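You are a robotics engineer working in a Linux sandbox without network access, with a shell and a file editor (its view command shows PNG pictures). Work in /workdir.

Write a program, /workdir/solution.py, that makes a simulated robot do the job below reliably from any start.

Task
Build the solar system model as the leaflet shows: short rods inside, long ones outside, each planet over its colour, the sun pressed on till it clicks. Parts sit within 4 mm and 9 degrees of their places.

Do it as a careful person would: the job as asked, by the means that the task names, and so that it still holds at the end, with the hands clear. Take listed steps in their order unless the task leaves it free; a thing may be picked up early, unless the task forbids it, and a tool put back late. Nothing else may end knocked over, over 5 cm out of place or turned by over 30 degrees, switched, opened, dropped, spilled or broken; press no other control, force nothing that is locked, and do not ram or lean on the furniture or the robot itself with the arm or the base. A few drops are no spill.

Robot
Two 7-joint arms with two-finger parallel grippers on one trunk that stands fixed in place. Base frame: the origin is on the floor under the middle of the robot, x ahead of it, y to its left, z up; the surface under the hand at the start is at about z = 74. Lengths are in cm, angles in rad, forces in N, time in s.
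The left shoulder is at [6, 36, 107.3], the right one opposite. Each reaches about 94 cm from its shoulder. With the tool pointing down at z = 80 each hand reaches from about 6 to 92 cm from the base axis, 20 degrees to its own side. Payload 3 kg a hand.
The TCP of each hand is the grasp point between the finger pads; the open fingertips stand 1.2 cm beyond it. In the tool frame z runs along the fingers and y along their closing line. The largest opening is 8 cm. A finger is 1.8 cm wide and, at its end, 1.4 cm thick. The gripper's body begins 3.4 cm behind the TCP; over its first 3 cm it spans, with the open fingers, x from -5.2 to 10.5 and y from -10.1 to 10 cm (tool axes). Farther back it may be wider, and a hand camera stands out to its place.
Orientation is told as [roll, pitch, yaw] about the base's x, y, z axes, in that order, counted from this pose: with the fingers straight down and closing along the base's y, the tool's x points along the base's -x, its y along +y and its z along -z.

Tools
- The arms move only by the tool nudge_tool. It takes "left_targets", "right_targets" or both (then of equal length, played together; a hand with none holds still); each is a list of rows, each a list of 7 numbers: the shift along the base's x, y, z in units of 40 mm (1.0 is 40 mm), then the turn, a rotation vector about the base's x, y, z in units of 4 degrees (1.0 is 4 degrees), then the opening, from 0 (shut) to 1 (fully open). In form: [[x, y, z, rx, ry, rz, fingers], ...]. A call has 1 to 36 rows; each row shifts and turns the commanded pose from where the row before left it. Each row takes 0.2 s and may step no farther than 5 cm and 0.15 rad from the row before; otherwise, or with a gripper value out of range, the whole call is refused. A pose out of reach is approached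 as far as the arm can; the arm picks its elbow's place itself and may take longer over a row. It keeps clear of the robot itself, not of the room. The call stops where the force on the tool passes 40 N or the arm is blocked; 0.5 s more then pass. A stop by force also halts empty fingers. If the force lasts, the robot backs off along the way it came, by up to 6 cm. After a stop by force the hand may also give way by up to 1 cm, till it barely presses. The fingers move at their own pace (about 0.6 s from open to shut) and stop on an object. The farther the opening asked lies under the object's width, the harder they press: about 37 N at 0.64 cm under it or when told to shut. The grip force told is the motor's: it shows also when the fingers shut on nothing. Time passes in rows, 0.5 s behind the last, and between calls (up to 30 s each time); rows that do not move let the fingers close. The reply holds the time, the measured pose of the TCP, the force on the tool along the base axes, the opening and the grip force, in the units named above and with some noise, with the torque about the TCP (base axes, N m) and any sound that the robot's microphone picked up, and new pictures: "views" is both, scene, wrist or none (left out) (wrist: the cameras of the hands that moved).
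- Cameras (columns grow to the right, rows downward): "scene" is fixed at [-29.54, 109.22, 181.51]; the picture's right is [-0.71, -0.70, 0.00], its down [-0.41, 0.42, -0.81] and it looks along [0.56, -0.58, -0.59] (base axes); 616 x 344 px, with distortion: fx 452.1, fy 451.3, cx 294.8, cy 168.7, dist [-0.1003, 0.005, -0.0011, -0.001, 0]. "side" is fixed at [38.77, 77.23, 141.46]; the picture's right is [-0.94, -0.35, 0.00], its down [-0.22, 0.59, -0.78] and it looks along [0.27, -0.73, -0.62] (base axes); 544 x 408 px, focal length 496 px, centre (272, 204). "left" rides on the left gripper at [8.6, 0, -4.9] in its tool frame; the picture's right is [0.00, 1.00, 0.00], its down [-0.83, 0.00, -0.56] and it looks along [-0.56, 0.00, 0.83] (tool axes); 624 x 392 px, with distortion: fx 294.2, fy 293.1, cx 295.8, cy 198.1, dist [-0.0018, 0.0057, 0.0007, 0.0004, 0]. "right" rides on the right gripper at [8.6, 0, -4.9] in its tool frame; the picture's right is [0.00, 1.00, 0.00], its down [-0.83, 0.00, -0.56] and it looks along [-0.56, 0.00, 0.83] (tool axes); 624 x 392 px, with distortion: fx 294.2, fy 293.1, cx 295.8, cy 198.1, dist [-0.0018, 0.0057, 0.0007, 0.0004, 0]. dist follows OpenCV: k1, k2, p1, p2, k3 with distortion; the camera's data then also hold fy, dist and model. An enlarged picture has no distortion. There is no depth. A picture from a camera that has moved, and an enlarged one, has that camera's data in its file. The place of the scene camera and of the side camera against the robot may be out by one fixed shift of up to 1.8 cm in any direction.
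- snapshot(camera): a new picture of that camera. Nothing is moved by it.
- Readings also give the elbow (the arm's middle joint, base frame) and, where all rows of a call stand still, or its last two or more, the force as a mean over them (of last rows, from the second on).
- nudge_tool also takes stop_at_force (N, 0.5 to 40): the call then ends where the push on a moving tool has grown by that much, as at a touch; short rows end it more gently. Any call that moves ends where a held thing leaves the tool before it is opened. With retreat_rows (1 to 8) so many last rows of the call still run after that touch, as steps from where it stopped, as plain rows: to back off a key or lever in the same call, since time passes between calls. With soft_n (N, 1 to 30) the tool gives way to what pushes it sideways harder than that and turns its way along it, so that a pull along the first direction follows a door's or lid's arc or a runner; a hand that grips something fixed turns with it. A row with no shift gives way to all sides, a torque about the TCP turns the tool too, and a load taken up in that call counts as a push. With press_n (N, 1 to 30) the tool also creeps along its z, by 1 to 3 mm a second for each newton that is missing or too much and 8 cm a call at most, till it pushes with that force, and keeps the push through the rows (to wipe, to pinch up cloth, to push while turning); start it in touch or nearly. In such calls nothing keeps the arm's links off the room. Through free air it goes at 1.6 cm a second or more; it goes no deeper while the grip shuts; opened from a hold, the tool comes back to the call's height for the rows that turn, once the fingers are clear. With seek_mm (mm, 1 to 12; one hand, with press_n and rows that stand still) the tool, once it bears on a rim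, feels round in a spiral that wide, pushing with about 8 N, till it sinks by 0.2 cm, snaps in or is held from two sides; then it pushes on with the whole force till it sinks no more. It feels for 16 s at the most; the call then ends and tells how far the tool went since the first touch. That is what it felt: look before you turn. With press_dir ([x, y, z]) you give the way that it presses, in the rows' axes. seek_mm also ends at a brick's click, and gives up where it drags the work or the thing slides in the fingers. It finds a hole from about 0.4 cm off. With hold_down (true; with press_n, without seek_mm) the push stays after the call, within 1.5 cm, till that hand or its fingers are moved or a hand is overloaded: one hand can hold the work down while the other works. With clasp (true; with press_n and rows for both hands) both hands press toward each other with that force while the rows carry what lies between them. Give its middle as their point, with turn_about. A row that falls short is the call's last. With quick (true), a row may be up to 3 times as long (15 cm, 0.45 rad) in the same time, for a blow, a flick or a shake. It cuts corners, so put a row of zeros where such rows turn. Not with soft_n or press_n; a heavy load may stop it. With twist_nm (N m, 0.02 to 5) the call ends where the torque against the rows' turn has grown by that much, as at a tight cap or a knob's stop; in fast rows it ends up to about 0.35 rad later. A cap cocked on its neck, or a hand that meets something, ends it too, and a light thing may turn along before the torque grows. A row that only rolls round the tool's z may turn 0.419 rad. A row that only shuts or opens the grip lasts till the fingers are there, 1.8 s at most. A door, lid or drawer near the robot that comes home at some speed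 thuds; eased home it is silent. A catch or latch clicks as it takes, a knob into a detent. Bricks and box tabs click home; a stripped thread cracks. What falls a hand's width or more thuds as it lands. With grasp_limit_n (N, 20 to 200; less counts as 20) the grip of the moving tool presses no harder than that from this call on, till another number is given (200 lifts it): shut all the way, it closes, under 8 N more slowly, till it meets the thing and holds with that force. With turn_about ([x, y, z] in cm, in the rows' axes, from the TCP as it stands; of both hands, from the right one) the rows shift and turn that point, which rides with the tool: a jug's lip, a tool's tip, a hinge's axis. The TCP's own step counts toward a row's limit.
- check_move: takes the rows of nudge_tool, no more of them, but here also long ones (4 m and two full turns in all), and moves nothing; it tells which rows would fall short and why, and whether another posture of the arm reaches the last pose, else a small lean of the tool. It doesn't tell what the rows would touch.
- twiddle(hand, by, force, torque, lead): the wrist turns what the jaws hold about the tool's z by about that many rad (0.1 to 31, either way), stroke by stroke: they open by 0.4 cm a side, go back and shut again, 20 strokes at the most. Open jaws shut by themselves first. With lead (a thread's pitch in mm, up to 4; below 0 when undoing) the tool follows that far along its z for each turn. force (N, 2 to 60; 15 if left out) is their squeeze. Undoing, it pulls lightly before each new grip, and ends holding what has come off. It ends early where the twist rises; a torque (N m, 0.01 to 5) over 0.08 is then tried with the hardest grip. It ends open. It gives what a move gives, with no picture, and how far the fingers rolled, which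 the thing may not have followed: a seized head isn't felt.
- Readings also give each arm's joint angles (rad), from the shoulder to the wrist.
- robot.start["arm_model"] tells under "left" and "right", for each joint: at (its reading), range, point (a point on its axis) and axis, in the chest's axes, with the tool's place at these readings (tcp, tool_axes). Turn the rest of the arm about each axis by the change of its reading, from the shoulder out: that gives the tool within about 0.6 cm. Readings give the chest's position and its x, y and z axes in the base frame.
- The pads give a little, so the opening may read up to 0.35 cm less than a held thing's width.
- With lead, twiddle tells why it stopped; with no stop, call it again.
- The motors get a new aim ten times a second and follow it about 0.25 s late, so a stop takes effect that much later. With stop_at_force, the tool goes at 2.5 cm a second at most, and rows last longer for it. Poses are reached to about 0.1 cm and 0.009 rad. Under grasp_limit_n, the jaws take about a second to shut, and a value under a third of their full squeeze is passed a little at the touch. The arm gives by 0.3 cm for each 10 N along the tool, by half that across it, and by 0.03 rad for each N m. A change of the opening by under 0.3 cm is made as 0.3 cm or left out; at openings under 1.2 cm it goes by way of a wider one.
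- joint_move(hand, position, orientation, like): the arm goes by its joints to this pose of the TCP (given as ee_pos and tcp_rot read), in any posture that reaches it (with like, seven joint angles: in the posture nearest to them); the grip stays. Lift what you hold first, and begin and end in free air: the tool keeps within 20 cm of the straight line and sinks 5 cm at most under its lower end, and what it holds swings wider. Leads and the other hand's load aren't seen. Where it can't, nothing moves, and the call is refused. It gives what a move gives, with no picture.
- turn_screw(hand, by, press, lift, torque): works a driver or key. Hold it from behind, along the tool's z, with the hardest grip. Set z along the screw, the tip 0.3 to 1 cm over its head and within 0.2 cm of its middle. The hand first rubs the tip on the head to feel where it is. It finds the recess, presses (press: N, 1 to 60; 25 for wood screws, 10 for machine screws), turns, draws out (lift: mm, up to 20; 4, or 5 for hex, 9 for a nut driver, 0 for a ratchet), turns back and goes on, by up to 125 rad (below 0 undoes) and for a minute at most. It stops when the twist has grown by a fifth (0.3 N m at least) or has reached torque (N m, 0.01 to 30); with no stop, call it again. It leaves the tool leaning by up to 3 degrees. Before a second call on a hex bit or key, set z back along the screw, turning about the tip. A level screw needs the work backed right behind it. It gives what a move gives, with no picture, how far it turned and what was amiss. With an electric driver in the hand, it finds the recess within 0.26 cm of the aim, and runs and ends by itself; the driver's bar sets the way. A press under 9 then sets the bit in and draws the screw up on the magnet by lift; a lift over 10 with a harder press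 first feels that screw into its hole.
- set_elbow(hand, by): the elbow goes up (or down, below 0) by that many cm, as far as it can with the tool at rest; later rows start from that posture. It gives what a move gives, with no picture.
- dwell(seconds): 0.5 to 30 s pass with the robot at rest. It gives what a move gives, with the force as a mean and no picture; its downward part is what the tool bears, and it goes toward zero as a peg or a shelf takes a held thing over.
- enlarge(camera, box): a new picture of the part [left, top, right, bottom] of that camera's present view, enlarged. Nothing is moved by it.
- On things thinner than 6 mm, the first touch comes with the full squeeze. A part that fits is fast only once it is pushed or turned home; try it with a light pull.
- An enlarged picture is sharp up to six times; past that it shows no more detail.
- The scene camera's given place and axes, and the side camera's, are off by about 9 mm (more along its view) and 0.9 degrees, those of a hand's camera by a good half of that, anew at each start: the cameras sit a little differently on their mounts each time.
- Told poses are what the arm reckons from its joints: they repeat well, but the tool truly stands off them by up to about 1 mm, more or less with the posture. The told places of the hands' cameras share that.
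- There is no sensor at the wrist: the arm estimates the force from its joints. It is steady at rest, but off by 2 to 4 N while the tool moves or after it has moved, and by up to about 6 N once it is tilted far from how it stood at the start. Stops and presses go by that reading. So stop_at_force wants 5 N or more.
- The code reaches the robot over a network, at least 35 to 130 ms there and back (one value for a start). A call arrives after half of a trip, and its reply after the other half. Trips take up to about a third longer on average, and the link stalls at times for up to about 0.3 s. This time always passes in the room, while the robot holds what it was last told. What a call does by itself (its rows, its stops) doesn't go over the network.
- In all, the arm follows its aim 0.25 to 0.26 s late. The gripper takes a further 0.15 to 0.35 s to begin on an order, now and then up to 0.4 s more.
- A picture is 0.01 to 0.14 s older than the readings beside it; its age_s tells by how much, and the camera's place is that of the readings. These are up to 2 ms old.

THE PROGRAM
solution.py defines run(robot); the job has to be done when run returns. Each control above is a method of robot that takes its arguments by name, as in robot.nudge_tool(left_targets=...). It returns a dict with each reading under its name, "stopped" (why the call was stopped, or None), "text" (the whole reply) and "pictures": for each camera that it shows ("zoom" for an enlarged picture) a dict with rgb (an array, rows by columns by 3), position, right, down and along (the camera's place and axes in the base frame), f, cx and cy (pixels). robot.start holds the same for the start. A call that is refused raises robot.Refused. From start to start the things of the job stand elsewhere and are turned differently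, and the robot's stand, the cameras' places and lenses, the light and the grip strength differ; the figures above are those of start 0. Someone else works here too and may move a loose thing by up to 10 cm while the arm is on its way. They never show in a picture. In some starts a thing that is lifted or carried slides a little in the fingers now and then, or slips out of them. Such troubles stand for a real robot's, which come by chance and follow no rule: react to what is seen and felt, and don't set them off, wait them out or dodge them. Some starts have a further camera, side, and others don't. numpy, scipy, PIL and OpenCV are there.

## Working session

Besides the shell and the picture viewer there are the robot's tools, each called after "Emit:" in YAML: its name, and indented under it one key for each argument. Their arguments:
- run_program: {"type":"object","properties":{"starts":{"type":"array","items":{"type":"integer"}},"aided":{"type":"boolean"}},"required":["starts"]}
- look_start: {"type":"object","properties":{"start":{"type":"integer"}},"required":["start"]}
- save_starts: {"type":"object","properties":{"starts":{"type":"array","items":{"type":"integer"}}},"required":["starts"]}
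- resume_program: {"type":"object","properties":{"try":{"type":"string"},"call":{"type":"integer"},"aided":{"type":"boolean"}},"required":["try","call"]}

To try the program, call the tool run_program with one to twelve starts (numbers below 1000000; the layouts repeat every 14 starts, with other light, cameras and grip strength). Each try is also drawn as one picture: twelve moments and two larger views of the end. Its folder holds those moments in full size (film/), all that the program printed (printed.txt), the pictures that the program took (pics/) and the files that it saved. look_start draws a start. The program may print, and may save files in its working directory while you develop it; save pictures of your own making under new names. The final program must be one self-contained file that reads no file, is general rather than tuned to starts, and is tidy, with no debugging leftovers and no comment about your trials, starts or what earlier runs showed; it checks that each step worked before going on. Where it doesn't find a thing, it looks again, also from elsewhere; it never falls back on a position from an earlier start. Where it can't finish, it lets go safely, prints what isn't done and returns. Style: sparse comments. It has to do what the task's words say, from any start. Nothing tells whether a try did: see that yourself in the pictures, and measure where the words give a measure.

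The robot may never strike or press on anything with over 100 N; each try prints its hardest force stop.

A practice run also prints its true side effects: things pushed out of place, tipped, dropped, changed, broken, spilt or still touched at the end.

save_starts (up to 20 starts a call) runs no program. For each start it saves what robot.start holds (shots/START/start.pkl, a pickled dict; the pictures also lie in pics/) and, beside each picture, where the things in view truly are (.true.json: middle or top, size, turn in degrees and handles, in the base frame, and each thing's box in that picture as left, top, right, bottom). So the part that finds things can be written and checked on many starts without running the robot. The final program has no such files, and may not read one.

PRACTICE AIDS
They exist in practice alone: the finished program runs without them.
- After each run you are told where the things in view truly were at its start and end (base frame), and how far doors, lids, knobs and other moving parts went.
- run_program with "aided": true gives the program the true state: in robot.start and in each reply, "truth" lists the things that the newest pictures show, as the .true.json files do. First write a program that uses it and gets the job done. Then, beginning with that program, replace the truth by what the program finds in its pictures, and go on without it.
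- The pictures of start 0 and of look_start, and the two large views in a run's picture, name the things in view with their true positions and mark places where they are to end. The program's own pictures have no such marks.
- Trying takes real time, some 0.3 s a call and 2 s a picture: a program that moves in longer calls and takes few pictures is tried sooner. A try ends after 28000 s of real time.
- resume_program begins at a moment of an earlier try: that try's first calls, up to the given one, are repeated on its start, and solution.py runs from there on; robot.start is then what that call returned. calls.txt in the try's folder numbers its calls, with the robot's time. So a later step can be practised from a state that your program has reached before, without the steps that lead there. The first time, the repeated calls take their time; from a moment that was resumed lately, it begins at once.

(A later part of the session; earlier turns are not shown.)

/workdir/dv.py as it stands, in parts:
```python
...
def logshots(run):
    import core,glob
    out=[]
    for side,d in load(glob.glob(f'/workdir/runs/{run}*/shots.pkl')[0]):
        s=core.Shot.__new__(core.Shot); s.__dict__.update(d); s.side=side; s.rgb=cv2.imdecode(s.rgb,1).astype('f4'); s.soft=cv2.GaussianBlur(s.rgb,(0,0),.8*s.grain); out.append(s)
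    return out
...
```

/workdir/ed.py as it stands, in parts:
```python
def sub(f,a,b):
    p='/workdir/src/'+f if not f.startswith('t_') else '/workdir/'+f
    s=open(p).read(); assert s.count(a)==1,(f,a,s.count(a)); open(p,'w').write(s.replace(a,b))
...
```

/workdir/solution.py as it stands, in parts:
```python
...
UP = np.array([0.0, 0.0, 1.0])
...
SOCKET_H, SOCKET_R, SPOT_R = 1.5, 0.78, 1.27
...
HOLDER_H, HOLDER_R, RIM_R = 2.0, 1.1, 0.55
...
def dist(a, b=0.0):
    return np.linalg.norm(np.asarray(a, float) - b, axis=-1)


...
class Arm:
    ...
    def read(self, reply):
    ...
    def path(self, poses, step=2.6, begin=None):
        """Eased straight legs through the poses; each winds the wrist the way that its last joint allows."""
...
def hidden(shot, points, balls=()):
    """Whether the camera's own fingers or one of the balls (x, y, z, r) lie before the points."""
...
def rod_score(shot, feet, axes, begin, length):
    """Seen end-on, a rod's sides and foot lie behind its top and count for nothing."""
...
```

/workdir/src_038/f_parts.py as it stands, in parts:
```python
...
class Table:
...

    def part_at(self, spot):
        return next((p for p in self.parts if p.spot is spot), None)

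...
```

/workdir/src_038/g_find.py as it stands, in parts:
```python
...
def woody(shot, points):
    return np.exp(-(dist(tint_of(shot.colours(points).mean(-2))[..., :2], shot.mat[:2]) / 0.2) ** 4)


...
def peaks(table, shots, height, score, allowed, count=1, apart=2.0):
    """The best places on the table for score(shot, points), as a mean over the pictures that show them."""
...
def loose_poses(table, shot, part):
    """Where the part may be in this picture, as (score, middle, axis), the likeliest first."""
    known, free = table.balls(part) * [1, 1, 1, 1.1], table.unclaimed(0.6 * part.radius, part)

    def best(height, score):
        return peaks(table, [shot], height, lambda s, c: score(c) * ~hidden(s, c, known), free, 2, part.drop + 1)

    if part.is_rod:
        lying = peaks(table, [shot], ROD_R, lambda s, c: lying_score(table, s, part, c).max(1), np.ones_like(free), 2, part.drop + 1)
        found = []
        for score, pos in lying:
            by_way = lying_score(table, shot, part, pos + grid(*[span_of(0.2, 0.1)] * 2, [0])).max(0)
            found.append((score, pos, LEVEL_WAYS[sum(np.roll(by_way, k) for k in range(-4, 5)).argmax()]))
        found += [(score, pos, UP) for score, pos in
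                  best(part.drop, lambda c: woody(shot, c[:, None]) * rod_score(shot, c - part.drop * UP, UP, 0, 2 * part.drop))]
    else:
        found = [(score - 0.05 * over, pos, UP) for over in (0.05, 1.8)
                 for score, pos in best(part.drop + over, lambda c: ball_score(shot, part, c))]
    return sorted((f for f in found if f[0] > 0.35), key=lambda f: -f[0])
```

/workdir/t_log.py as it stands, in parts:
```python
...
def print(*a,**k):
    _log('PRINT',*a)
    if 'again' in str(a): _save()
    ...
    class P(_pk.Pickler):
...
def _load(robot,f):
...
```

```bash
cd /workdir; cat mc.py mc2.py dead.py dv.py ed.py t_log.py mk.py
```

```text
from dead import *
import pickle,collections
STATES=[sorted(glob.glob(f'/workdir/runs/033_start{s}/state*.pkl'),key=lambda f:int(f.split('state')[1][:-4]))[0] for s in (41,42,43,44,45,47,48,49,50)]
def case(seed):
    r=np.random.default_rng(seed); B=S._load(None,STATES[r.integers(9)]); T=B.table; n=r.integers(17)
    steps=B.leaflet()
    def pick(g,c): return min((p for p in c if p.spot not in B.done),key=lambda p:dist(p.pos,g.top))
    for g,c in steps[:n]:
        p=pick(g,c); p.pos,p.axis,p.spot=g.seat(p),UP,g; B.done.append(g)
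    g,c=steps[n]; p=pick(g,c); p.spot=None; a=p.pos[:2].copy(); f=r.uniform(.05,1) if r.random()<.5 else 0
    for _ in range(300):
        xy=a+f*(g.top[:2]-a)+r.normal(size=2)*(2.5 if p.is_rod else 4.5)
        if xy[0]<53: continue
        h=T.ground(xy)
        if p.is_rod and r.random()<.3: pos,ax=np.r_[xy,h+p.drop],UP
        elif p.is_rod: pos,ax=np.r_[xy,h+ROD_R],LEVEL_WAYS[r.integers(72)]
        elif r.random()<.3: pos,ax=np.r_[xy,h+p.drop],UP
        else: t=np.radians(r.uniform(128,170)); pos,ax=np.r_[xy,h+p.radius],np.sin(t)*ring(72)[r.integers(72)]+np.cos(t)*UP
        own=p.balls(pos,ax); b=T.balls(p)
        if (dist(own[:,None,:3],b[:,:3])-own[:,3:]-b[:,3]).min()<-.05: continue
        if h<T.base[2] and (dist(own[:,:2],T.base[:2])-own[:,3]).min()<15: continue
        p.pos,p.axis,p.true_axis=pos,ax,p.is_rod or ax[2]==1
        return B,T,g,p,n
    return case(seed+100000)
if __name__=='__main__':
    a,b=map(int,sys.argv[1:3]); C=collections.Counter()
    for seed in range(a,b):
        B,T,g,p,n=case(seed); plate=dist(p.pos[:2],T.base[:2])<15; C['n']+=1; C['plate']+=plate
        if can(B,p): continue
        seated=[q for q in T.parts[1:] if q.pos is not None and q is not p]; keep={q:q.pos for q in T.parts}
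        for q in seated: q.pos=None
        why='fixed'
        if can(B,p):
            why='several'
            for k in seated:
                for q in seated: q.pos=None if q is k or q.spot and k.spot and q.spot.on_base and q.spot.index==k.spot.index else keep[q]
                if dist(keep[k],p.pos)<16 and can(B,p): why='one:'+k.name+('@base' if k.spot and k.spot.on_base else ''); break
        print(seed,n,p.name,round(p.tilt),'plate' if plate else 'table',(p.pos[:2]-T.base[:2]).round(1),why,flush=True)
    print(C)
from mc import *
def sim(seed):
    B,T,g,p,n=case(seed); B.steps=B.leaflet(); log=[]; p.inspected=True
    for q in T.parts: q.inspected=True
    B.inspect=lambda q:setattr(q,'inspected',True)
    def move(plans):
        pl=min(plans,key=lambda m:m.cost); q=pl.part; B.reopen(q.spot)
        ax=pl.leave@(pl.axis@pl.take); q.pos=pl.spot.seat(q); q.true_axis=not pl.spot.nests(q); q.axis=pl.spot.axis if q.true_axis else ax
        q.spot=pl.spot if pl.spot.kind!='flat' else None
        log.append(f"{q.name.replace('a ','')[:5]}>{pl.spot.kind[:4]}{'_' if pl.spot.axis[2]==0 else ''}:{pl.cost:.0f}"+(str((pl.spot.top[:2]-T.base[:2]).round().astype(int).tolist()).replace(" ","") if pl.spot.kind=="flat" else ""))
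        if pl.spot is g and all(s in B.done for s in was): raise StopIteration
    B.robot=type('R',(),{'Refused':KeyError}); B.move=move; B.clicked=True; was=list(B.done); t=time.time()
    S.print=lambda *a:(log.append(a[0][:22]),(_ for _ in ()).throw(KeyboardInterrupt))
    try: B.build(); r='FAIL'
    except StopIteration: r='ok'
    except KeyboardInterrupt: r='FAIL'
    print(seed,r,f'{time.time()-t:.0f}s',' '.join(log),flush=True)
if __name__=='__main__':
    for s in sys.argv[1].split(','): sim(int(s))
from awk import *
def can(B,p):
    P=B.planner()
    return any(np.isfinite(P.costs(a,p,p.pos,s*p.axis,gr,p.width+GAPE)).any() for a in B.arms for s in ((1,-1) if p.is_rod else (1,)) for gr in ((p.grip,p.grip/2,0) if p.is_rod else (p.grip,)))
if __name__=='__main__':
 for n in map(int,sys.argv[1].split(',')):
    B,T,g,p=stage(n); out=[]
    for _ in range(int(sys.argv[2])):
        p.pos,p.axis=sample(T,p,1)
        if can(B,p): out.append('ok'); continue
        seated=[q for q in T.parts[1:] if q.spot and q.spot.on_base]; keep={q:q.pos for q in T.parts}
        for q in seated: q.pos=None
        why='several'
        if not can(B,p):
            T.parts[0].pos=None; why='sun' if can(B,p) else 'fixed'; why+=str((p.pos[:2]-T.base[:2]).round().astype(int).tolist()).replace(' ','')
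        else:
            for k in range(8):
                for q in seated: q.pos=None if q.spot.index==k else keep[q]
                if can(B,p): why='one'; break
        for q in keep: q.pos=keep[q]
        out.append(why)
    print(n,p.name,{k:out.count(k) for k in('ok','one','several')},[o for o in out if '[' in o],flush=True)
import numpy as np, pickle, cv2
from scipy.spatial.transform import Rotation as Rot
from scipy.optimize import least_squares
from scipy.ndimage import map_coordinates, gaussian_filter
np.set_printoptions(precision=3,suppress=True,linewidth=150)
R0=np.diag([-1.,1,-1])
def rpy2R(r): return Rot.from_euler('xyz',r).as_matrix()@R0
def load(f): return pickle.load(open(f,'rb'))
def camRt(p):
    R=np.array([p['right'],p['down'],p['along']]).T; u,_,vt=np.linalg.svd(R); return u@vt,np.array(p['position'],float)
def proj(p,X,d=None):
    R,t=camRt(p)
    if d is not None: t=t+R@d[:3]; R=R@Rot.from_rotvec(d[3:]).as_matrix()
    c=(np.asarray(X,float)-t)@R; x=c[...,0]/c[...,2]; y=c[...,1]/c[...,2]
    if 'dist' in p:
        k1,k2,p1,p2,k3=p['dist']; r=x*x+y*y; s=1+k1*r+k2*r*r+k3*r**3
        x,y=x*s+2*p1*x*y+p2*(r+2*x*x),y*s+p1*(r+2*y*y)+2*p2*x*y
    return np.stack([p['cx']+p['f']*x,p['cy']+p.get('fy',p['f'])*y],-1)
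def samp(im,uv): 
    return cv2.remap(im,uv[...,0].astype('f4'),uv[...,1].astype('f4'),cv2.INTER_LINEAR)
def shots(f):
    import core
    D,T=load(f); out={}
    for h,S in D.items():
        out[h]=[]
        for d in S:
            s=core.Shot.__new__(core.Shot); s.__dict__.update(d); s.rgb=s.rgb.astype('f4'); s.grain=d.get('grain',1.); s.slopes=None; s.soft=cv2.GaussianBlur(s.rgb,(0,0),.8*s.grain); out[h].append(s)
    return out,T
def mont(ims,cols,f='/tmp/m.png'):
    h=max(i.shape[0] for i in ims);w=max(i.shape[1] for i in ims); W=np.zeros((h*((len(ims)+cols-1)//cols),w*cols,3),'u1')
    for k,i in enumerate(ims): W[h*(k//cols):h*(k//cols)+i.shape[0],w*(k%cols):w*(k%cols)+i.shape[1]]=np.clip(i if i.ndim==3 else i[...,None],0,255)
    cv2.imwrite(f,W[...,::-1])
class FakeRobot:
    def __init__(s,start): s.start=start
def start_shots(n):
    import core,json
    d=load(f'/workdir/shots/{n}/start.pkl'); out={}
    for h in('left','right'):
        a=core.Arm(FakeRobot(d),h); a.lens=d['pictures'][h]; p,r=core.told_pose(a.lens); a.mount=(a.rot.T@(p-a.pos),a.rot.T@r)
        out[h]=(a,core.Shot(a,a.lens))
    T={}
    for c in d['pictures']:
        for t in json.load(open(f'/workdir/shots/{n}/pics/000_{c}.true.json'))['things']: T[(t['name'],tuple(t['centre']))]=t
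    return out,list(T.values())
def draw(s,curves,box=None,k=3,col=(255,0,255)):
    r,c=s.rgb.shape[:2]; x0,y0,x1,y1=box or (0,0,c,r)
    im=cv2.resize(np.clip(s.rgb[y0:y1,x0:x1],0,255).astype('u1'),None,fx=k,fy=k,interpolation=cv2.INTER_CUBIC)
    for X in curves:
        for u in (s.project(np.reshape(X,(-1,3)))-[x0,y0]+.5)*k-.5:
            if 0<=u[0]<im.shape[1]-1 and 0<=u[1]<im.shape[0]-1: im[int(u[1]+.5),int(u[0]+.5)]=col
    return im
def logshots(run):
    import core,glob
    out=[]
    for side,d in load(glob.glob(f'/workdir/runs/{run}*/shots.pkl')[0]):
        s=core.Shot.__new__(core.Shot); s.__dict__.update(d); s.side=side; s.rgb=cv2.imdecode(s.rgb,1).astype('f4'); s.soft=cv2.GaussianBlur(s.rgb,(0,0),.8*s.grain); out.append(s)
    return out
def show(run,ns,cols=3,k=.7):
    S=[s for s in logshots(run) if s.n in ns]
    ims=[cv2.resize(s.rgb,None,fx=k*624/s.rgb.shape[1],fy=k*624/s.rgb.shape[1],interpolation=cv2.INTER_AREA) for s in S]
    for s,i in zip(S,ims): cv2.putText(i,str(s.n),(3,14),0,.5,(255,0,255),1)
    mont(ims,cols)
if __name__=='__main__':
    import sys; show(sys.argv[1],[int(a) for a in sys.argv[2].split(',')],*[t(a) for t,a in zip((int,float),sys.argv[3:])])
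def sub(f,a,b):
    p='/workdir/src/'+f if not f.startswith('t_') else '/workdir/'+f
    s=open(p).read(); assert s.count(a)==1,(f,a,s.count(a)); open(p,'w').write(s.replace(a,b))
def fn(f,name,new):
    """replace a whole def (top-level or method) by name"""
    import re
    p='/workdir/src/'+f; L=open(p).read().split('\n')
    i=[k for k,l in enumerate(L) if re.match(rf'\s*def {name}\(',l)]; assert len(i)==1,(name,i); i=i[0]
    ind=len(L[i])-len(L[i].lstrip()); j=i+1
    while j<len(L) and (not L[j].strip() or len(L[j])-len(L[j].lstrip())>ind): j+=1
    while not L[j-1].strip(): j-=1
    open(p,'w').write('\n'.join(L[:i]+(new.strip('\n').split('\n') if new else [])+L[j+(0 if new else 1):]))
J='j_build.py'
import pickle as _pk, time as _tm
_LOG=[]; _SH=[]
def _f(v): return str(np.round(np.asarray(v,float),2).tolist())
def _log(*a): _LOG.append(f'[{_S["t"]:.0f}s #{_S["n"]}] '+' '.join(map(str,a)))
_S={'t':0,'n':0,'truth':None}
_print=print
def print(*a,**k):
    _log('PRINT',*a)
    if 'again' in str(a): _save()
def _save():
    import copyreg,io
    class P(_pk.Pickler):
        def persistent_id(s,o):
            if isinstance(o,_R): return 'robot'
            if isinstance(o,type) and o.__name__ in('Builder','Arm','Part','Spot','Table'): return o.__name__
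    B=_B[0]; cells,B.table.cells=B.table.cells,None
    with open(f'state{_S["n"]}.pkl','wb') as f: P(f,2).dump([B.__dict__,_S])
    B.table.cells=cells
def _load(robot,f):
    class U(_pk.Unpickler):
        def persistent_load(s,i): return robot if i=='robot' else globals()[i]
    d,S=U(open(f,'rb')).load(); B=Builder.__new__(Builder); B.__dict__.update(d); _S.update(S); _B[0]=B
    B.table.cells=B.table.corner+B.table.STEP*grid(*map(np.arange,B.table.shape))
    for s in [B.table.pin]+B.table.sockets+B.table.rods+B.table.holders: s.__dict__.setdefault('axis',UP.copy())
    B.__dict__.setdefault('searches',Counter()); B.__dict__.setdefault('steps',[]); B.__dict__.setdefault('given_up',[])
    for a in B.arms: a.__dict__.setdefault('grip',a.held and a.held.grip)
    return B
_STATE=None
def _wrap(cls,name,after):
    f=getattr(cls,name)
    def g(self,*a,**k):
        r=f(self,*a,**k); after(self,r,*a,**k); return r
    setattr(cls,name,g)
def _hl(R):
    y=R[:,1]; h=np.degrees(np.arctan2(y[0],-y[1])); return f'{h:.0f}/{np.degrees(np.arctan2(R[2,0],-R[2,2])):.0f}'
def _pack(s):
    d=dict(s.__dict__); d['soft']=d['slopes']=None; d['rgb']=cv2.imencode('.jpg',np.clip(s.rgb+.5,0,255).astype('u1'),[1,97,cv2.IMWRITE_JPEG_SAMPLING_FACTOR,0x111111])[1]; d['n']=_S['n']; return d
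_wrap(Arm,'look',lambda s,r,*a,**k:_SH.append((s.side,_pack(r))))
_wrap(Builder,'choose',lambda s,p,*a:_log('PLAN',p.part.name,_f(p.part.pos),f'tilt {p.part.tilt:.0f}',p.arm.side,p.spot.kind,p.spot.index,_f(p.spot.top),_hl(p.take),_hl(p.leave),f'early {p.early:.2f} cost {p.cost:.1f}'))
_wrap(Builder,'take',lambda s,r,p:_log('  took',p.arm.width,_f(p.arm.hold[0]),_f(p.arm.hold[1])))
_wrap(Builder,'measure_held',lambda s,r,a:_log('  held',_f(a.hold[0]),_f(a.hold[1])))
_wrap(Builder,'sight',lambda s,r,a,sp:_log('  sight',_f(r.top-sp.top-a.offset)))
_wrap(Builder,'survey',lambda s,r:_log('SURVEY',_f(s.table.base),[_f(a.offset) for a in s.arms],len(s.table.pegs),[p.name for p in s.table.parts if p.pos is None]))
_wrap(Builder,'survey',lambda s,r:_save())
def _logfn(name,fmt):
    f=globals()[name]
    def g(*a,**k):
        r=f(*a,**k); _log('   ',name,fmt(r,*a)); return r
    globals()[name]=g
_logfn('measure_ball',lambda r,s,p,g,*a:f'{p.name} {_f(r[0]-g)} {r[1]:.2f}')
_logfn('measure_rod',lambda r,s,p,t,ax,*a:f'{_f(r[0]+p.drop*r[1]-t)} tilt {angle(r[1],ax):.1f} {r[2]:.2f}')
_logfn('fit_base',lambda r,*a:f'{_f(r[0])} {r[1]:.2f}')
_logfn('axis_of',lambda r,s,p,c,b:None if r is None else f'{angle(r,UP):.1f} vs {angle(r,b):.1f}')
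_NAMES={'grey':'Mercury','yellow':'Venus','blue and':'Earth','red':'Mars','striped':'Jupiter','ringed':'Saturn','teal':'Uranus','dark blue':'Neptune','orange':'the sun','short':'a short rod','long':'a long rod'}
_seen={}
_last=[[]]; _bt=[None]
def _tr(p):
    T=[t for t in _last[0] if t.get('tilt') is not None and next((v for k,v in _NAMES.items() if t['name'].startswith(k)),None)==p.name]
    if not T or _bt[0] is None or p.spot.index is None: return ''
    t=min(T,key=lambda t:dist(t['centre'],p.pos)); b=_bt[0]
    return 'true '+_f(np.array(t['centre'][:2])-sockets(np.r_[b['centre'],np.radians(b['yaw']+90)])[p.spot.index][:2])
def _truth(T,cam):
    B=_B[0]
    if T: _last[0]=T+[t for t in _last[0] if t['name'] not in [u['name'] for u in T]]
    _bt[0]=next((t for t in T if t['name']=='model base'),_bt[0])
    if not B.table or not len(B.table.pegs): return
    for t in T:
        if t.get('tilt') is None: continue
        nm=next((v for k,v in _NAMES.items() if t['name'].startswith(k)),None)
        if t['name']=='model base' and dist(t['centre'][:2],B.table.base[:2])>.35 and _seen.get('b')!=t['centre']: _seen['b']=t['centre']; _log('  TRUTH base',t['centre'],t['yaw'])
        if nm is None: continue
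        if 'rod' not in nm and not any(a.held for a in B.arms if a.held and a.held.name==nm):
            o=_seen.get('at'+nm)
            if o is not None and dist(o,t['centre'])>.16 and t['centre'][2]>81 and dist(o,t['centre'])<1 and abs(o[2]-t['centre'][2])<.15: _log('  TRUTH moved',nm,o,t['centre'],[0,0,0])
            if o is None or dist(o,t['centre'])>.16: _seen['at'+nm]=t['centre']
        P=[p for p in B.table.parts if p.name==nm and p.pos is not None]
        p=min(P,key=lambda p:dist(p.pos,t['centre'])) if P else None
        arm=next((a for a in B.arms if p is not None and a.held is p),None)
        d=np.array(t['centre'])-(p.pos-(arm.offset if arm else 0)+(0 if p.is_rod else (p.radius-p.drop)/2*p.axis)) if p else np.ones(3)
        if arm and cam and _seen.get('h')!=_S['n']-1 and not _seen.update(h=_S['n']) or not arm and (dist(d)>.55 or p.inspected and abs(t['tilt']-p.tilt)>6) and _seen.get((nm,tuple(t['centre'])))!=t['tilt']:
            _seen[(nm,tuple(t['centre']))]=t['tilt']; _log('  TRUTH',nm,'held' if arm else t['centre'],_f(d),'tilt',t['tilt'],'believed',p and round(float(p.tilt)))
_logfn('measure_holder',lambda r,s,f:f'{_f(r[0])} {_f(r[0]-f)} {r[1]:.2f}')
_logfn('standing_rod',lambda r,s,f:f'{r} '+_f([rod_score(s,f+grid(span_of(0.3, 0.05), span_of(0.3, 0.05), [0]),UP,l-3,l).max() for l in (SHORT,LONG)]))
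_logfn('hole_of',lambda r,*a:f'{r[1]:.2f}') if 0 else 0
_wrap(Builder,'examine',lambda s,r,a:_log('  examine',_f(a.hold[0]),_f(a.hold[1]),a.held.true_axis))
_wrap(Builder,'confirm',lambda s,r,a,p:_log('  seated',p.name,_f(p.pos-p.spot.seat(p)),round(float(p.tilt)),_tr(p)))
_wrap(Planner,'blocker',lambda s,r,p,*a:_log('  BLOCKER of',p.name,r and (r.name,_f(r.pos))))
_wrap(Builder,'reseat',lambda s,r,p:_log('  RESEAT',p.name))
_wrap(Arm,'unwind',lambda s,r:_S['n']>3 and _log('  UNWIND',s.side))
_wrap(Builder,'search',lambda s,r,p:_log('  SEARCH',p.name,p.pos is not None and _f(p.pos),_f(p.axis) if p.axis is not None else 0))
_logfn('loose_poses',lambda r,*a:[(round(f[0],2),_f(f[1]),_f(f[2])) for f in r])
_logfn('roll_of',lambda r,*a:f'{dist(turn_of(r[0]))*57.3:.1f} {r[1]:.2f}')
class _R:
    def __init__(s,r): s._r=r; s.start=r.start; s.Refused=r.Refused
    def __getattr__(s,n):
        f=getattr(s._r,n)
        def g(**k):
            r=f(**k); _S['n']+=1; _S['t']=r.get('time_s',_S['t'])
            if n=='nudge_tool':
                h='left' if 'left_targets' in k else 'right'
                extra=[l for l in r['text'].split('\n') if l and not l.startswith(('left','right','time_s','chest'))]
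                if r['stopped'] or 'heard' in r['text'] or k.get('stop_at_force',15)!=15 and _B[0].arms[h=='right'].held: _log('    call',h,r[h+'_ee_pos'],r[h+'_wrist_force'],r[h+'_gripper_width'],' | '.join(extra)[:80])
            if 'truth' in r: _truth(r['truth'],k.get('camera'))
            if n=='check_move' and 'every row is in reach' not in r['text']: _log('    check',r['text'][:300].replace('\n',' '))
            return r
        return g
_B=[None]
_init=Builder.__init__
def _i(self,robot): _B[0]=self; _init(self,robot)
Builder.__init__=_i
_run=run
def run(robot):
    t=_tm.process_time()
    try:
        if _STATE: B=_load(_R(robot),_STATE); B.work(); B.finish()
        else: _run(_R(robot))
    except Exception:
        import traceback; _log('CRASH',traceback.format_exc()); _print(traceback.format_exc()[-260:])
    open('log.txt','w').write('\n'.join(_LOG)+'\n'); _pk.dump(_SH,open('shots.pkl','wb'))
    _print(f'cpu {_tm.process_time()-t:.0f} done {len(_B[0].done)}')
import sys,glob
s=''.join(open(f).read() for f in sorted(glob.glob('/workdir/src/*.py')))
open('/workdir/core.py','w').write(s)
for t in sys.argv[1:]: s+='\n\n'+open(t).read()
open('/workdir/solution.py','w').write(s)
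```

```bash
cd /workdir; grep -n "" runs/038_start91/log.txt | sed -n '/#15[0-9]\]/,/#23[0-9]\]/p' | cut -c1-260 | head -90; python3 dv.py 038_start91 168,171,174,208,214,217 3 0.9
```

```text
68:[258s #150]     measure_rod [-0.07, -0.1, 0.0] tilt 0.0 0.79
69:[258s #150]   seated a short rod [0.0, 0.0, 0.0] 0 
70:[258s #151] PLAN a short rod [68.59, 39.5, 77.27] tilt 0 left socket 0 [73.35, 0.98, 77.82] 68/20 0/20 early 0.15 cost 10.9
71:[270s #155]     measure_rod [-0.08, -0.02, 0.0] tilt 0.0 0.68
72:[279s #160]   took 0.68 [-0.69, -0.0, 2.15] [0.34, 0.0, -0.94]
73:[281s #162]     call left [69.62, 29.63, 85.61] [-2.0, -0.6, -0.3] 0.0 stopped in row 6 (left hand): the held thing left the tool; the commanded pose i
74:[281s #162] PRINT a short rod slipped from the fingers; trying again
75:[287s #165]     measure_holder [68.43, 27.82, 74.52] [-0.2, 0.0, 0.0] 0.95
76:[287s #165]     standing_rod 0 [0.09, 0.07]
77:[290s #168]     loose_poses []
78:[294s #171]     loose_poses []
79:[297s #174]     loose_poses [(np.float64(0.39), '[63.15, 6.58, 74.92]', '[0.0, 1.0, 0.0]'), (np.float64(0.35), '[93.55, 7.58, 74.92]', '[0.17, 0.98, 0.0]')]
80:[301s #177]     measure_rod [1.06, -0.03, 0.0] tilt 6.7 0.20
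81:[314s #182]     measure_rod [-1.04, -1.44, 0.0] tilt 3.5 0.18
82:[319s #185]     loose_poses [(np.float64(0.37), '[62.95, -3.62, 74.92]', '[0.3, 0.95, 0.0]'), (np.float64(0.36), '[63.15, 6.18, 74.92]', '[-0.04, 1.0, 0.0]')]
83:[330s #190]     measure_rod [0.91, -0.93, 0.0] tilt 8.6 0.21
84:[340s #195]     measure_rod [0.85, -0.27, 0.0] tilt 4.2 0.18
85:[345s #198]     loose_poses [(np.float64(0.37), '[93.95, -4.82, 74.92]', '[0.0, 1.0, 0.0]')]
86:[356s #203]     measure_rod [0.23, 0.1, 0.0] tilt 0.1 0.12
87:[366s #208]     loose_poses [(np.float64(0.37), '[63.15, 7.58, 74.92]', '[0.04, 1.0, 0.0]')]
88:[370s #211]     measure_rod [-0.3, -0.36, 0.0] tilt 2.6 0.21
89:[374s #214]     loose_poses []
90:[378s #217]     loose_poses []
91:[386s #222]     loose_poses [(np.float64(0.4), '[63.15, -5.22, 74.92]', '[0.0, 1.0, 0.0]'), (np.float64(0.39), '[70.15, -18.02, 77.27]', '[0.0, 0.0, 1.0]')]
92:[390s #225]     measure_rod [-0.3, 1.7, 0.0] tilt 6.5 0.23
93:[396s #228]     measure_rod [-0.4, 0.41, 0.0] tilt 0.0 0.15
94:[401s #231]     loose_poses [(np.float64(0.36), '[63.55, -5.62, 74.92]', '[0.17, 0.98, 0.0]')]
```

View /tmp/m.png

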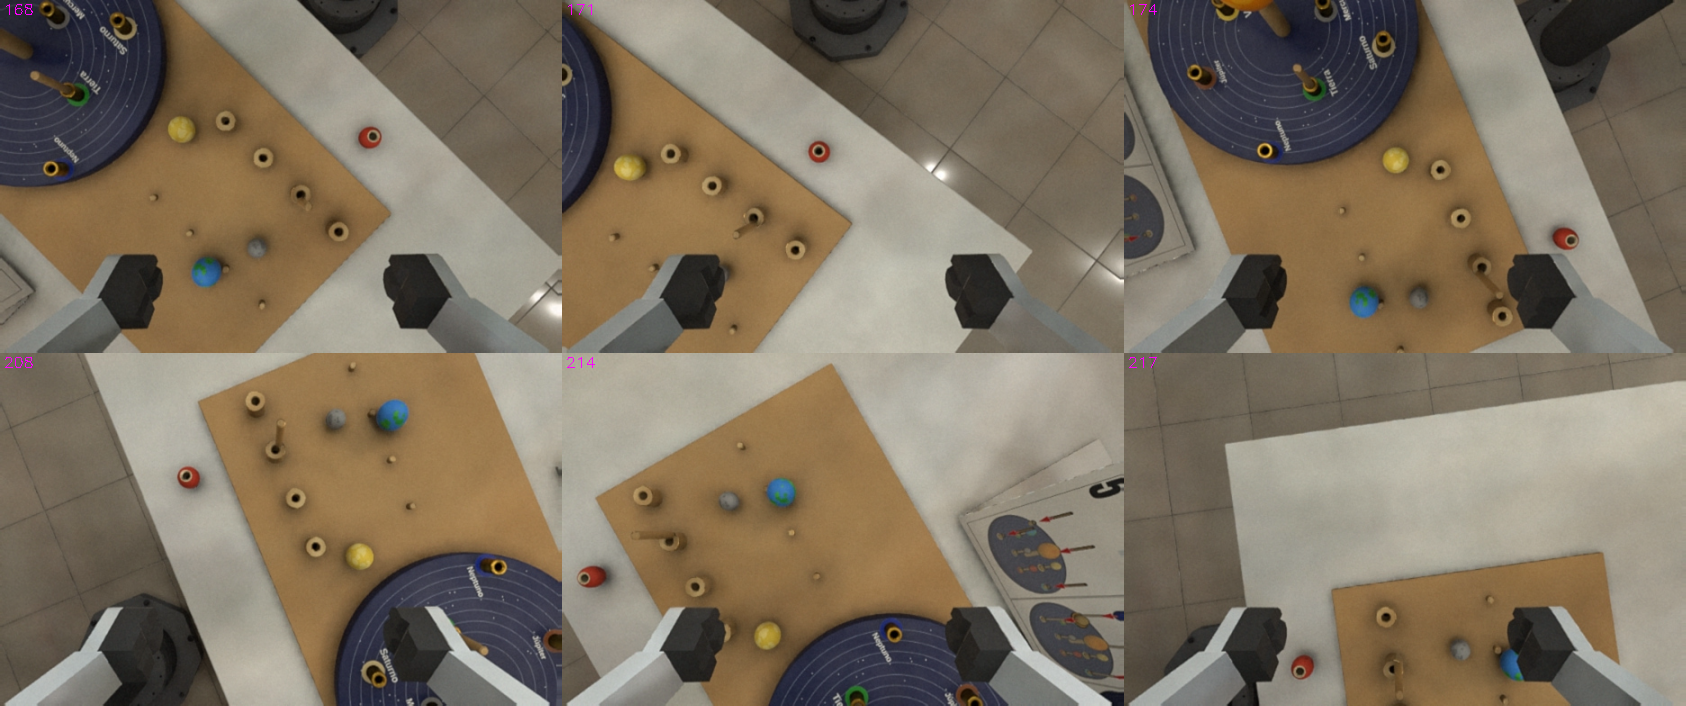

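```bash
cd /workdir; cat > /tmp/e.py <<'EOF'
from ed import *
sub('g_find.py','''    def best(height, score):
        return peaks(table, [shot], height, lambda s, c: score(c) * ~hidden(s, c, known), free, 2, part.drop + 1)
''','''    def best(height, score, allowed=free):
        return peaks(table, [shot], height, lambda s, c: score(c) * ~hidden(s, c, known), allowed, 2, part.drop + 1)

    def upright(middles):
        return woody(shot, middles[:, None]) * rod_score(shot, middles - part.drop * UP, UP, 0, 2 * part.drop)
''')
sub('g_find.py','''        found += [(score, pos, UP) for score, pos in
                  best(part.drop, lambda c: woody(shot, c[:, None]) * rod_score(shot, c - part.drop * UP, UP, 0, 2 * part.drop))]
''','''        floors = ((0, free), (HOLDER_H, table.rims(table.holders, HOLDER_R)), (SOCKET_H, table.rims(table.sockets, SOCKET_R)))
        found += [(score, pos, UP) for over, allowed in floors for score, pos in best(part.drop + over, upright, allowed)]
''')
sub('f_parts.py','''    def part_at(self, spot):''','''    def rims(self, spots, radius):
        """The cells over those of the spots that are empty."""
        return np.any([(dist(self.cells, s.top[:2]) < radius) & (not self.part_at(s)) for s in spots], 0)

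    def part_at(self, spot):''')
EOF
python3 -c "exec(open('/tmp/e.py').read())"; python3 mk.py t_log.py
cat > /tmp/t1.py <<'EOF'
import sys; sys.path.insert(0,'/workdir')
import solution as S, dv, numpy as np, time
from solution import *
import builtins; P=builtins.print
B=S._load(None,'/workdir/runs/038_start91/state162.pkl'); T=B.table
p=[q for q in T.parts if q.pos is None][0]
P([ (h.top.round(2),h.emptied) for h in T.holders])
for s in dv.logshots('038_start91'):
    if s.n in (168,171,174,185,198,208,214,217,222,231):
        s.__class__=S.Shot
        t=time.time(); r=S.loose_poses(T,s,p); P(s.n,[(round(f[0],2),f[1].round(2).tolist(),f[2].round(1).tolist()) for f in r],round(time.time()-t,1))
EOF
python3 /tmp/t1.py; grep -i "short" runs/038_start91/printed.txt | head; ls runs/038_start91 | head -30
```

```text
[(array([ 68.71, -36.98,  76.52]), False), (array([ 68.71, -31.18,  76.52]), False), (array([ 68.63, -25.38,  76.52]), False), (array([ 68.63, -19.58,  76.52]), False), (array([68.55, 22.06, 76.52]), True), (array([68.63, 27.82, 76.52]), True), (array([68.59, 33.62, 76.52]), True), (array([68.59, 39.5 , 76.52]), True)]
168 [(np.float64(0.48), [68.95, 28.18, 79.27], [0.0, 0.0, 1.0]), (np.float64(0.44), [68.75, 32.98, 79.27], [0.0, 0.0, 1.0])] 1.2
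171 [(np.float64(0.39), [68.75, 34.18, 79.27], [0.0, 0.0, 1.0])] 0.9
174 [(np.float64(0.41), [68.55, 33.38, 79.27], [0.0, 0.0, 1.0]), (np.float64(0.38), [63.15, 6.18, 74.92], [0.0, 1.0, 0.0])] 1.0
185 [(np.float64(0.38), [63.15, -4.22, 74.92], [0.3, 1.0, 0.0]), (np.float64(0.36), [63.15, 6.18, 74.92], [-0.0, 1.0, 0.0])] 1.1
198 [(np.float64(0.37), [93.95, -4.82, 74.92], [0.0, 1.0, 0.0])] 0.9
208 [(np.float64(0.41), [68.35, 33.58, 79.27], [0.0, 0.0, 1.0]), (np.float64(0.36), [62.95, 6.98, 74.92], [0.0, 1.0, 0.0]), (np.float64(0.35), [67.95, 27.38, 79.27], [0.0, 0.0, 1.0])] 1.0
214 [] 1.0
217 [] 1.0
222 [(np.float64(0.39), [70.15, -18.02, 77.27], [0.0, 0.0, 1.0]), (np.float64(0.38), [63.15, -5.22, 74.92], [0.0, 1.0, 0.0])] 1.0
231 [(np.float64(0.38), [63.55, -5.82, 74.92], [0.2, 1.0, 0.0])] 0.9
calls.txt
film
film.png
log.txt
pics
printed.txt
shots.pkl
solution.py
state162.pkl
state237.pkl
state308.pkl
state385.pkl
state392.pkl
state458.pkl
state51.pkl
state515.pkl
state585.pkl
state595.pkl
```

```bash
cd /workdir; for r in runs/03[4578]_start*; do grep -B3 -A3 "SEARCH a" $r/log.txt | grep -B4 -A4 "0.0, 0.0, 1.0\]$" | grep "measure_rod\|SEARCH\|standing_rod\|PRINT" | sed "s|^|${r#runs/} |" | cut -c1-150; done | head -150
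```

```text
035_start54 [199s #115] PRINT a short rod slipped from the fingers; trying again
035_start54 [219s #123]     measure_rod [0.1, 0.08, 0.0] tilt 0.0 0.85
035_start54 [219s #123]   SEARCH a short rod [69.81, 9.33, 77.27] [0.0, 0.0, 1.0]
035_start54 [239s #130]     measure_rod [-0.02, 0.04, 0.0] tilt 0.0 0.56
038_start88 [1079s #574]     measure_rod [0.03, -0.06, 0.0] tilt 0.0 0.89
038_start88 [1079s #574]   SEARCH a long rod [69.37, 5.52, 80.81] [0.0, 0.0, 1.0]
038_start88 [1089s #579]     measure_rod [0.08, -0.01, 0.0] tilt 0.0 0.89
038_start90 [164s #100]     standing_rod 0 [0.34, 0.19]
038_start90 [179s #107]     measure_rod [-0.09, -0.15, 0.0] tilt 0.0 0.89
038_start90 [179s #107]   SEARCH a short rod [73.9, 7.52, 79.1] [0.0, 0.0, 1.0]
038_start90 [196s #114]     measure_rod [0.24, 0.05, 0.0] tilt 0.0 0.93
038_start91 [686s #368]     measure_rod [-0.18, 1.82, 0.0] tilt 10.8 0.18
038_start91 [697s #374]     measure_rod [-0.41, -0.19, 0.0] tilt 0.0 0.36
038_start91 [697s #374]   SEARCH a short rod [77.14, -36.61, 77.27] [0.0, 0.0, 1.0]
038_start91 [707s #379]     measure_rod [-0.33, 0.18, 0.0] tilt 0.0 0.37
038_start91 [717s #385] PRINT the fingers shut to 0.0 cm on a short rod; trying again
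038_start91 [832s #452]     measure_rod [-0.57, 0.66, 0.0] tilt 0.0 0.18
038_start91 [841s #458]   SEARCH a short rod False [0.0, 0.0, 1.0]
038_start91 [841s #458] PRINT a short rod is not in sight; trying again
038_start91 [1091s #581]     measure_rod [-0.68, -0.14, 0.0] tilt 0.0 0.38
038_start91 [1091s #581]   SEARCH a short rod [76.87, -36.76, 77.27] [0.0, 0.0, 1.0]
038_start91 [1095s #585]     measure_rod [0.11, 0.08, 0.0] tilt 0.0 0.34
038_start91 [1095s #585] PRINT a short rod is not where it was; trying again
038_start91 [1105s #591]     measure_rod [0.14, 0.04, 0.0] tilt 0.0 0.36
038_start91 [1105s #591]   SEARCH a short rod [76.89, -36.78, 77.27] [0.0, 0.0, 1.0]
038_start91 [1110s #595]     measure_rod [0.08, 0.08, 0.0] tilt 0.0 0.33
038_start91 [1110s #595] PRINT a short rod is not where it was; trying again
038_start91 [1120s #601]     measure_rod [0.08, 0.13, 0.0] tilt 0.0 0.35
038_start91 [1120s #601]   SEARCH a short rod [76.83, -36.68, 77.27] [0.0, 0.0, 1.0]
038_start95 [335s #195] PRINT a short rod slipped from the fingers; trying again
038_start95 [346s #201]     measure_rod [-0.02, -0.06, 0.0] tilt 0.0 0.81
038_start95 [346s #201]   SEARCH a short rod [72.54, 18.36, 79.03] [0.0, 0.0, 1.0]
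038_start95 [358s #206]     measure_rod [-0.01, -0.01, 0.0] tilt 0.0 0.86
```

```bash
cd /workdir; python3 - <<'EOF'
import glob,re,numpy as np
T=[];F=[]
for f in glob.glob('runs/03[4578]_start*/log.txt'):
    for m in re.finditer(r'standing_rod (\S+) \[(.*?), (.*?)\]',open(f).read()):
        (T if m[1]!='0' else F).append(max(float(m[2]),float(m[3])))
print(len(T),np.percentile(T,[0,1,5,25,50]),len(F),np.sort(F)[-8:])
EOF
grep -n "#9[0-9]\]\|#10[0-9]\]" runs/038_start90/log.txt | cut -c1-220; sed -n 1,60p src/d_fit.py
```

```text
288 [0.44   0.4887 0.54   0.62   0.68  ] 4 [0.09 0.11 0.14 0.34]
48:[142s #91]   took 0.73 [-0.96, 0.0, 2.06] [0.5, 0.0, -0.87]
49:[145s #93]     call right [75.94, 4.1, 93.63] [0.3, 2.3, -0.1] 0.0 heard: thud | stopped in row 14 (right hand): the held thing left the tool; the 
50:[145s #93] PRINT a short rod slipped from the fingers; trying again
51:[164s #100]     standing_rod 0 [0.34, 0.19]
52:[167s #103]     loose_poses [(np.float64(0.71), '[74.0, 7.67, 79.1]', '[0.0, 0.0, 1.0]'), (np.float64(0.5), '[63.2, -9.93, 74.95]', '[0.22, 0.98, 0.0]'), (np.float64(0.46), '[93.6, -11.33, 74.95]', '[0.09, 1.0, 0.0]')
53:[179s #107]     measure_rod [-0.09, -0.15, 0.0] tilt 0.0 0.89
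54:[179s #107]   SEARCH a short rod [73.9, 7.52, 79.1] [0.0, 0.0, 1.0]


# ---------------------------------------------------------------- fitting shapes to edges

def any_edge(profile):
    return dist(profile[:, 2:], profile[:, :-2]) / (0.012 * profile[:, 1:-1].sum(-1) + 2.0)


def dark_edge(profile):
    grey = np.log(np.maximum(profile.sum(-1), 0) + 30)
    return 13 * np.maximum(grey[:, 2:] - grey[:, :-2], 0)


def line_on_navy(profile):
    grey = profile.sum(-1)
    side = np.pad(grey, ((0, 0), (5, 5)), mode="edge")
    navy = np.median(profile[..., 2] - 1.02 * profile[..., 0], axis=1) > 0
    return (np.maximum(grey - np.maximum(side[:, :-10], side[:, 10:]), 0) * navy[:, None])[:, 1:-1] / 5


@dataclass
class Edge:
    """Points on an outline, the outline's direction there and the way out of the shape."""
    points: np.ndarray
    along: np.ndarray
    outward: np.ndarray
    response: object = any_edge
    in_front: bool = False


# The outlines take one pose or an array of them.

def circle(centre, radius, n, axis=UP):
    out = around(axis + 0 * centre, n)
    return Edge(centre[..., None, :] + radius * out, np.cross(axis[..., None, :], out), out)


def ball_outline(shot, centre, radius, n=48):
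    way = centre - shot.pos
    near = np.minimum((radius / dist(way)) ** 2, 0.9)[..., None]
    return circle(centre - near * way, radius * np.sqrt(1 - near[..., None]), n, unit(way))


def rod_outline(shot, foot, axis, begin, length, n=12):
    """The sides of a rod from begin cm over its foot on, its top, and its foot's end if that lies bare."""
    foot, axis = (v[..., None, :] for v in np.broadcast_arrays(foot, axis))
    way = foot - shot.pos
    way = way - axis * (way * axis).sum(-1, keepdims=True)
    near = np.minimum((ROD_R / np.maximum(dist(way), 1e-6)) ** 2, 1)[..., None]
    side = unit(np.cross(axis, way))
    out = np.repeat([1, -1], n)[:, None] * side
    t = np.tile(np.linspace(begin + 0.15, length - 0.15, n), 2)[:, None]
    edges = [Edge(foot + t * axis - near * way + ROD_R * np.sqrt(1 - near) * out, axis + 0 * out, out)]
    for t, sign in ((length - 0.07, 1), (0.07, -1))[:1 if begin else 2]:
        end = foot + t * axis
        facing = sign * ((shot.pos - end) * axis).sum(-1, keepdims=True) > 0
        a = np.linspace(0.15, np.pi - 0.15, n)[:, None]
        a = np.where(facing, 2 * a, -a)
        out = np.cos(a) * side + np.sin(a) * unit(way)
        edges.append(Edge(end + ROD_R * out, np.cross(axis, out), out))
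```

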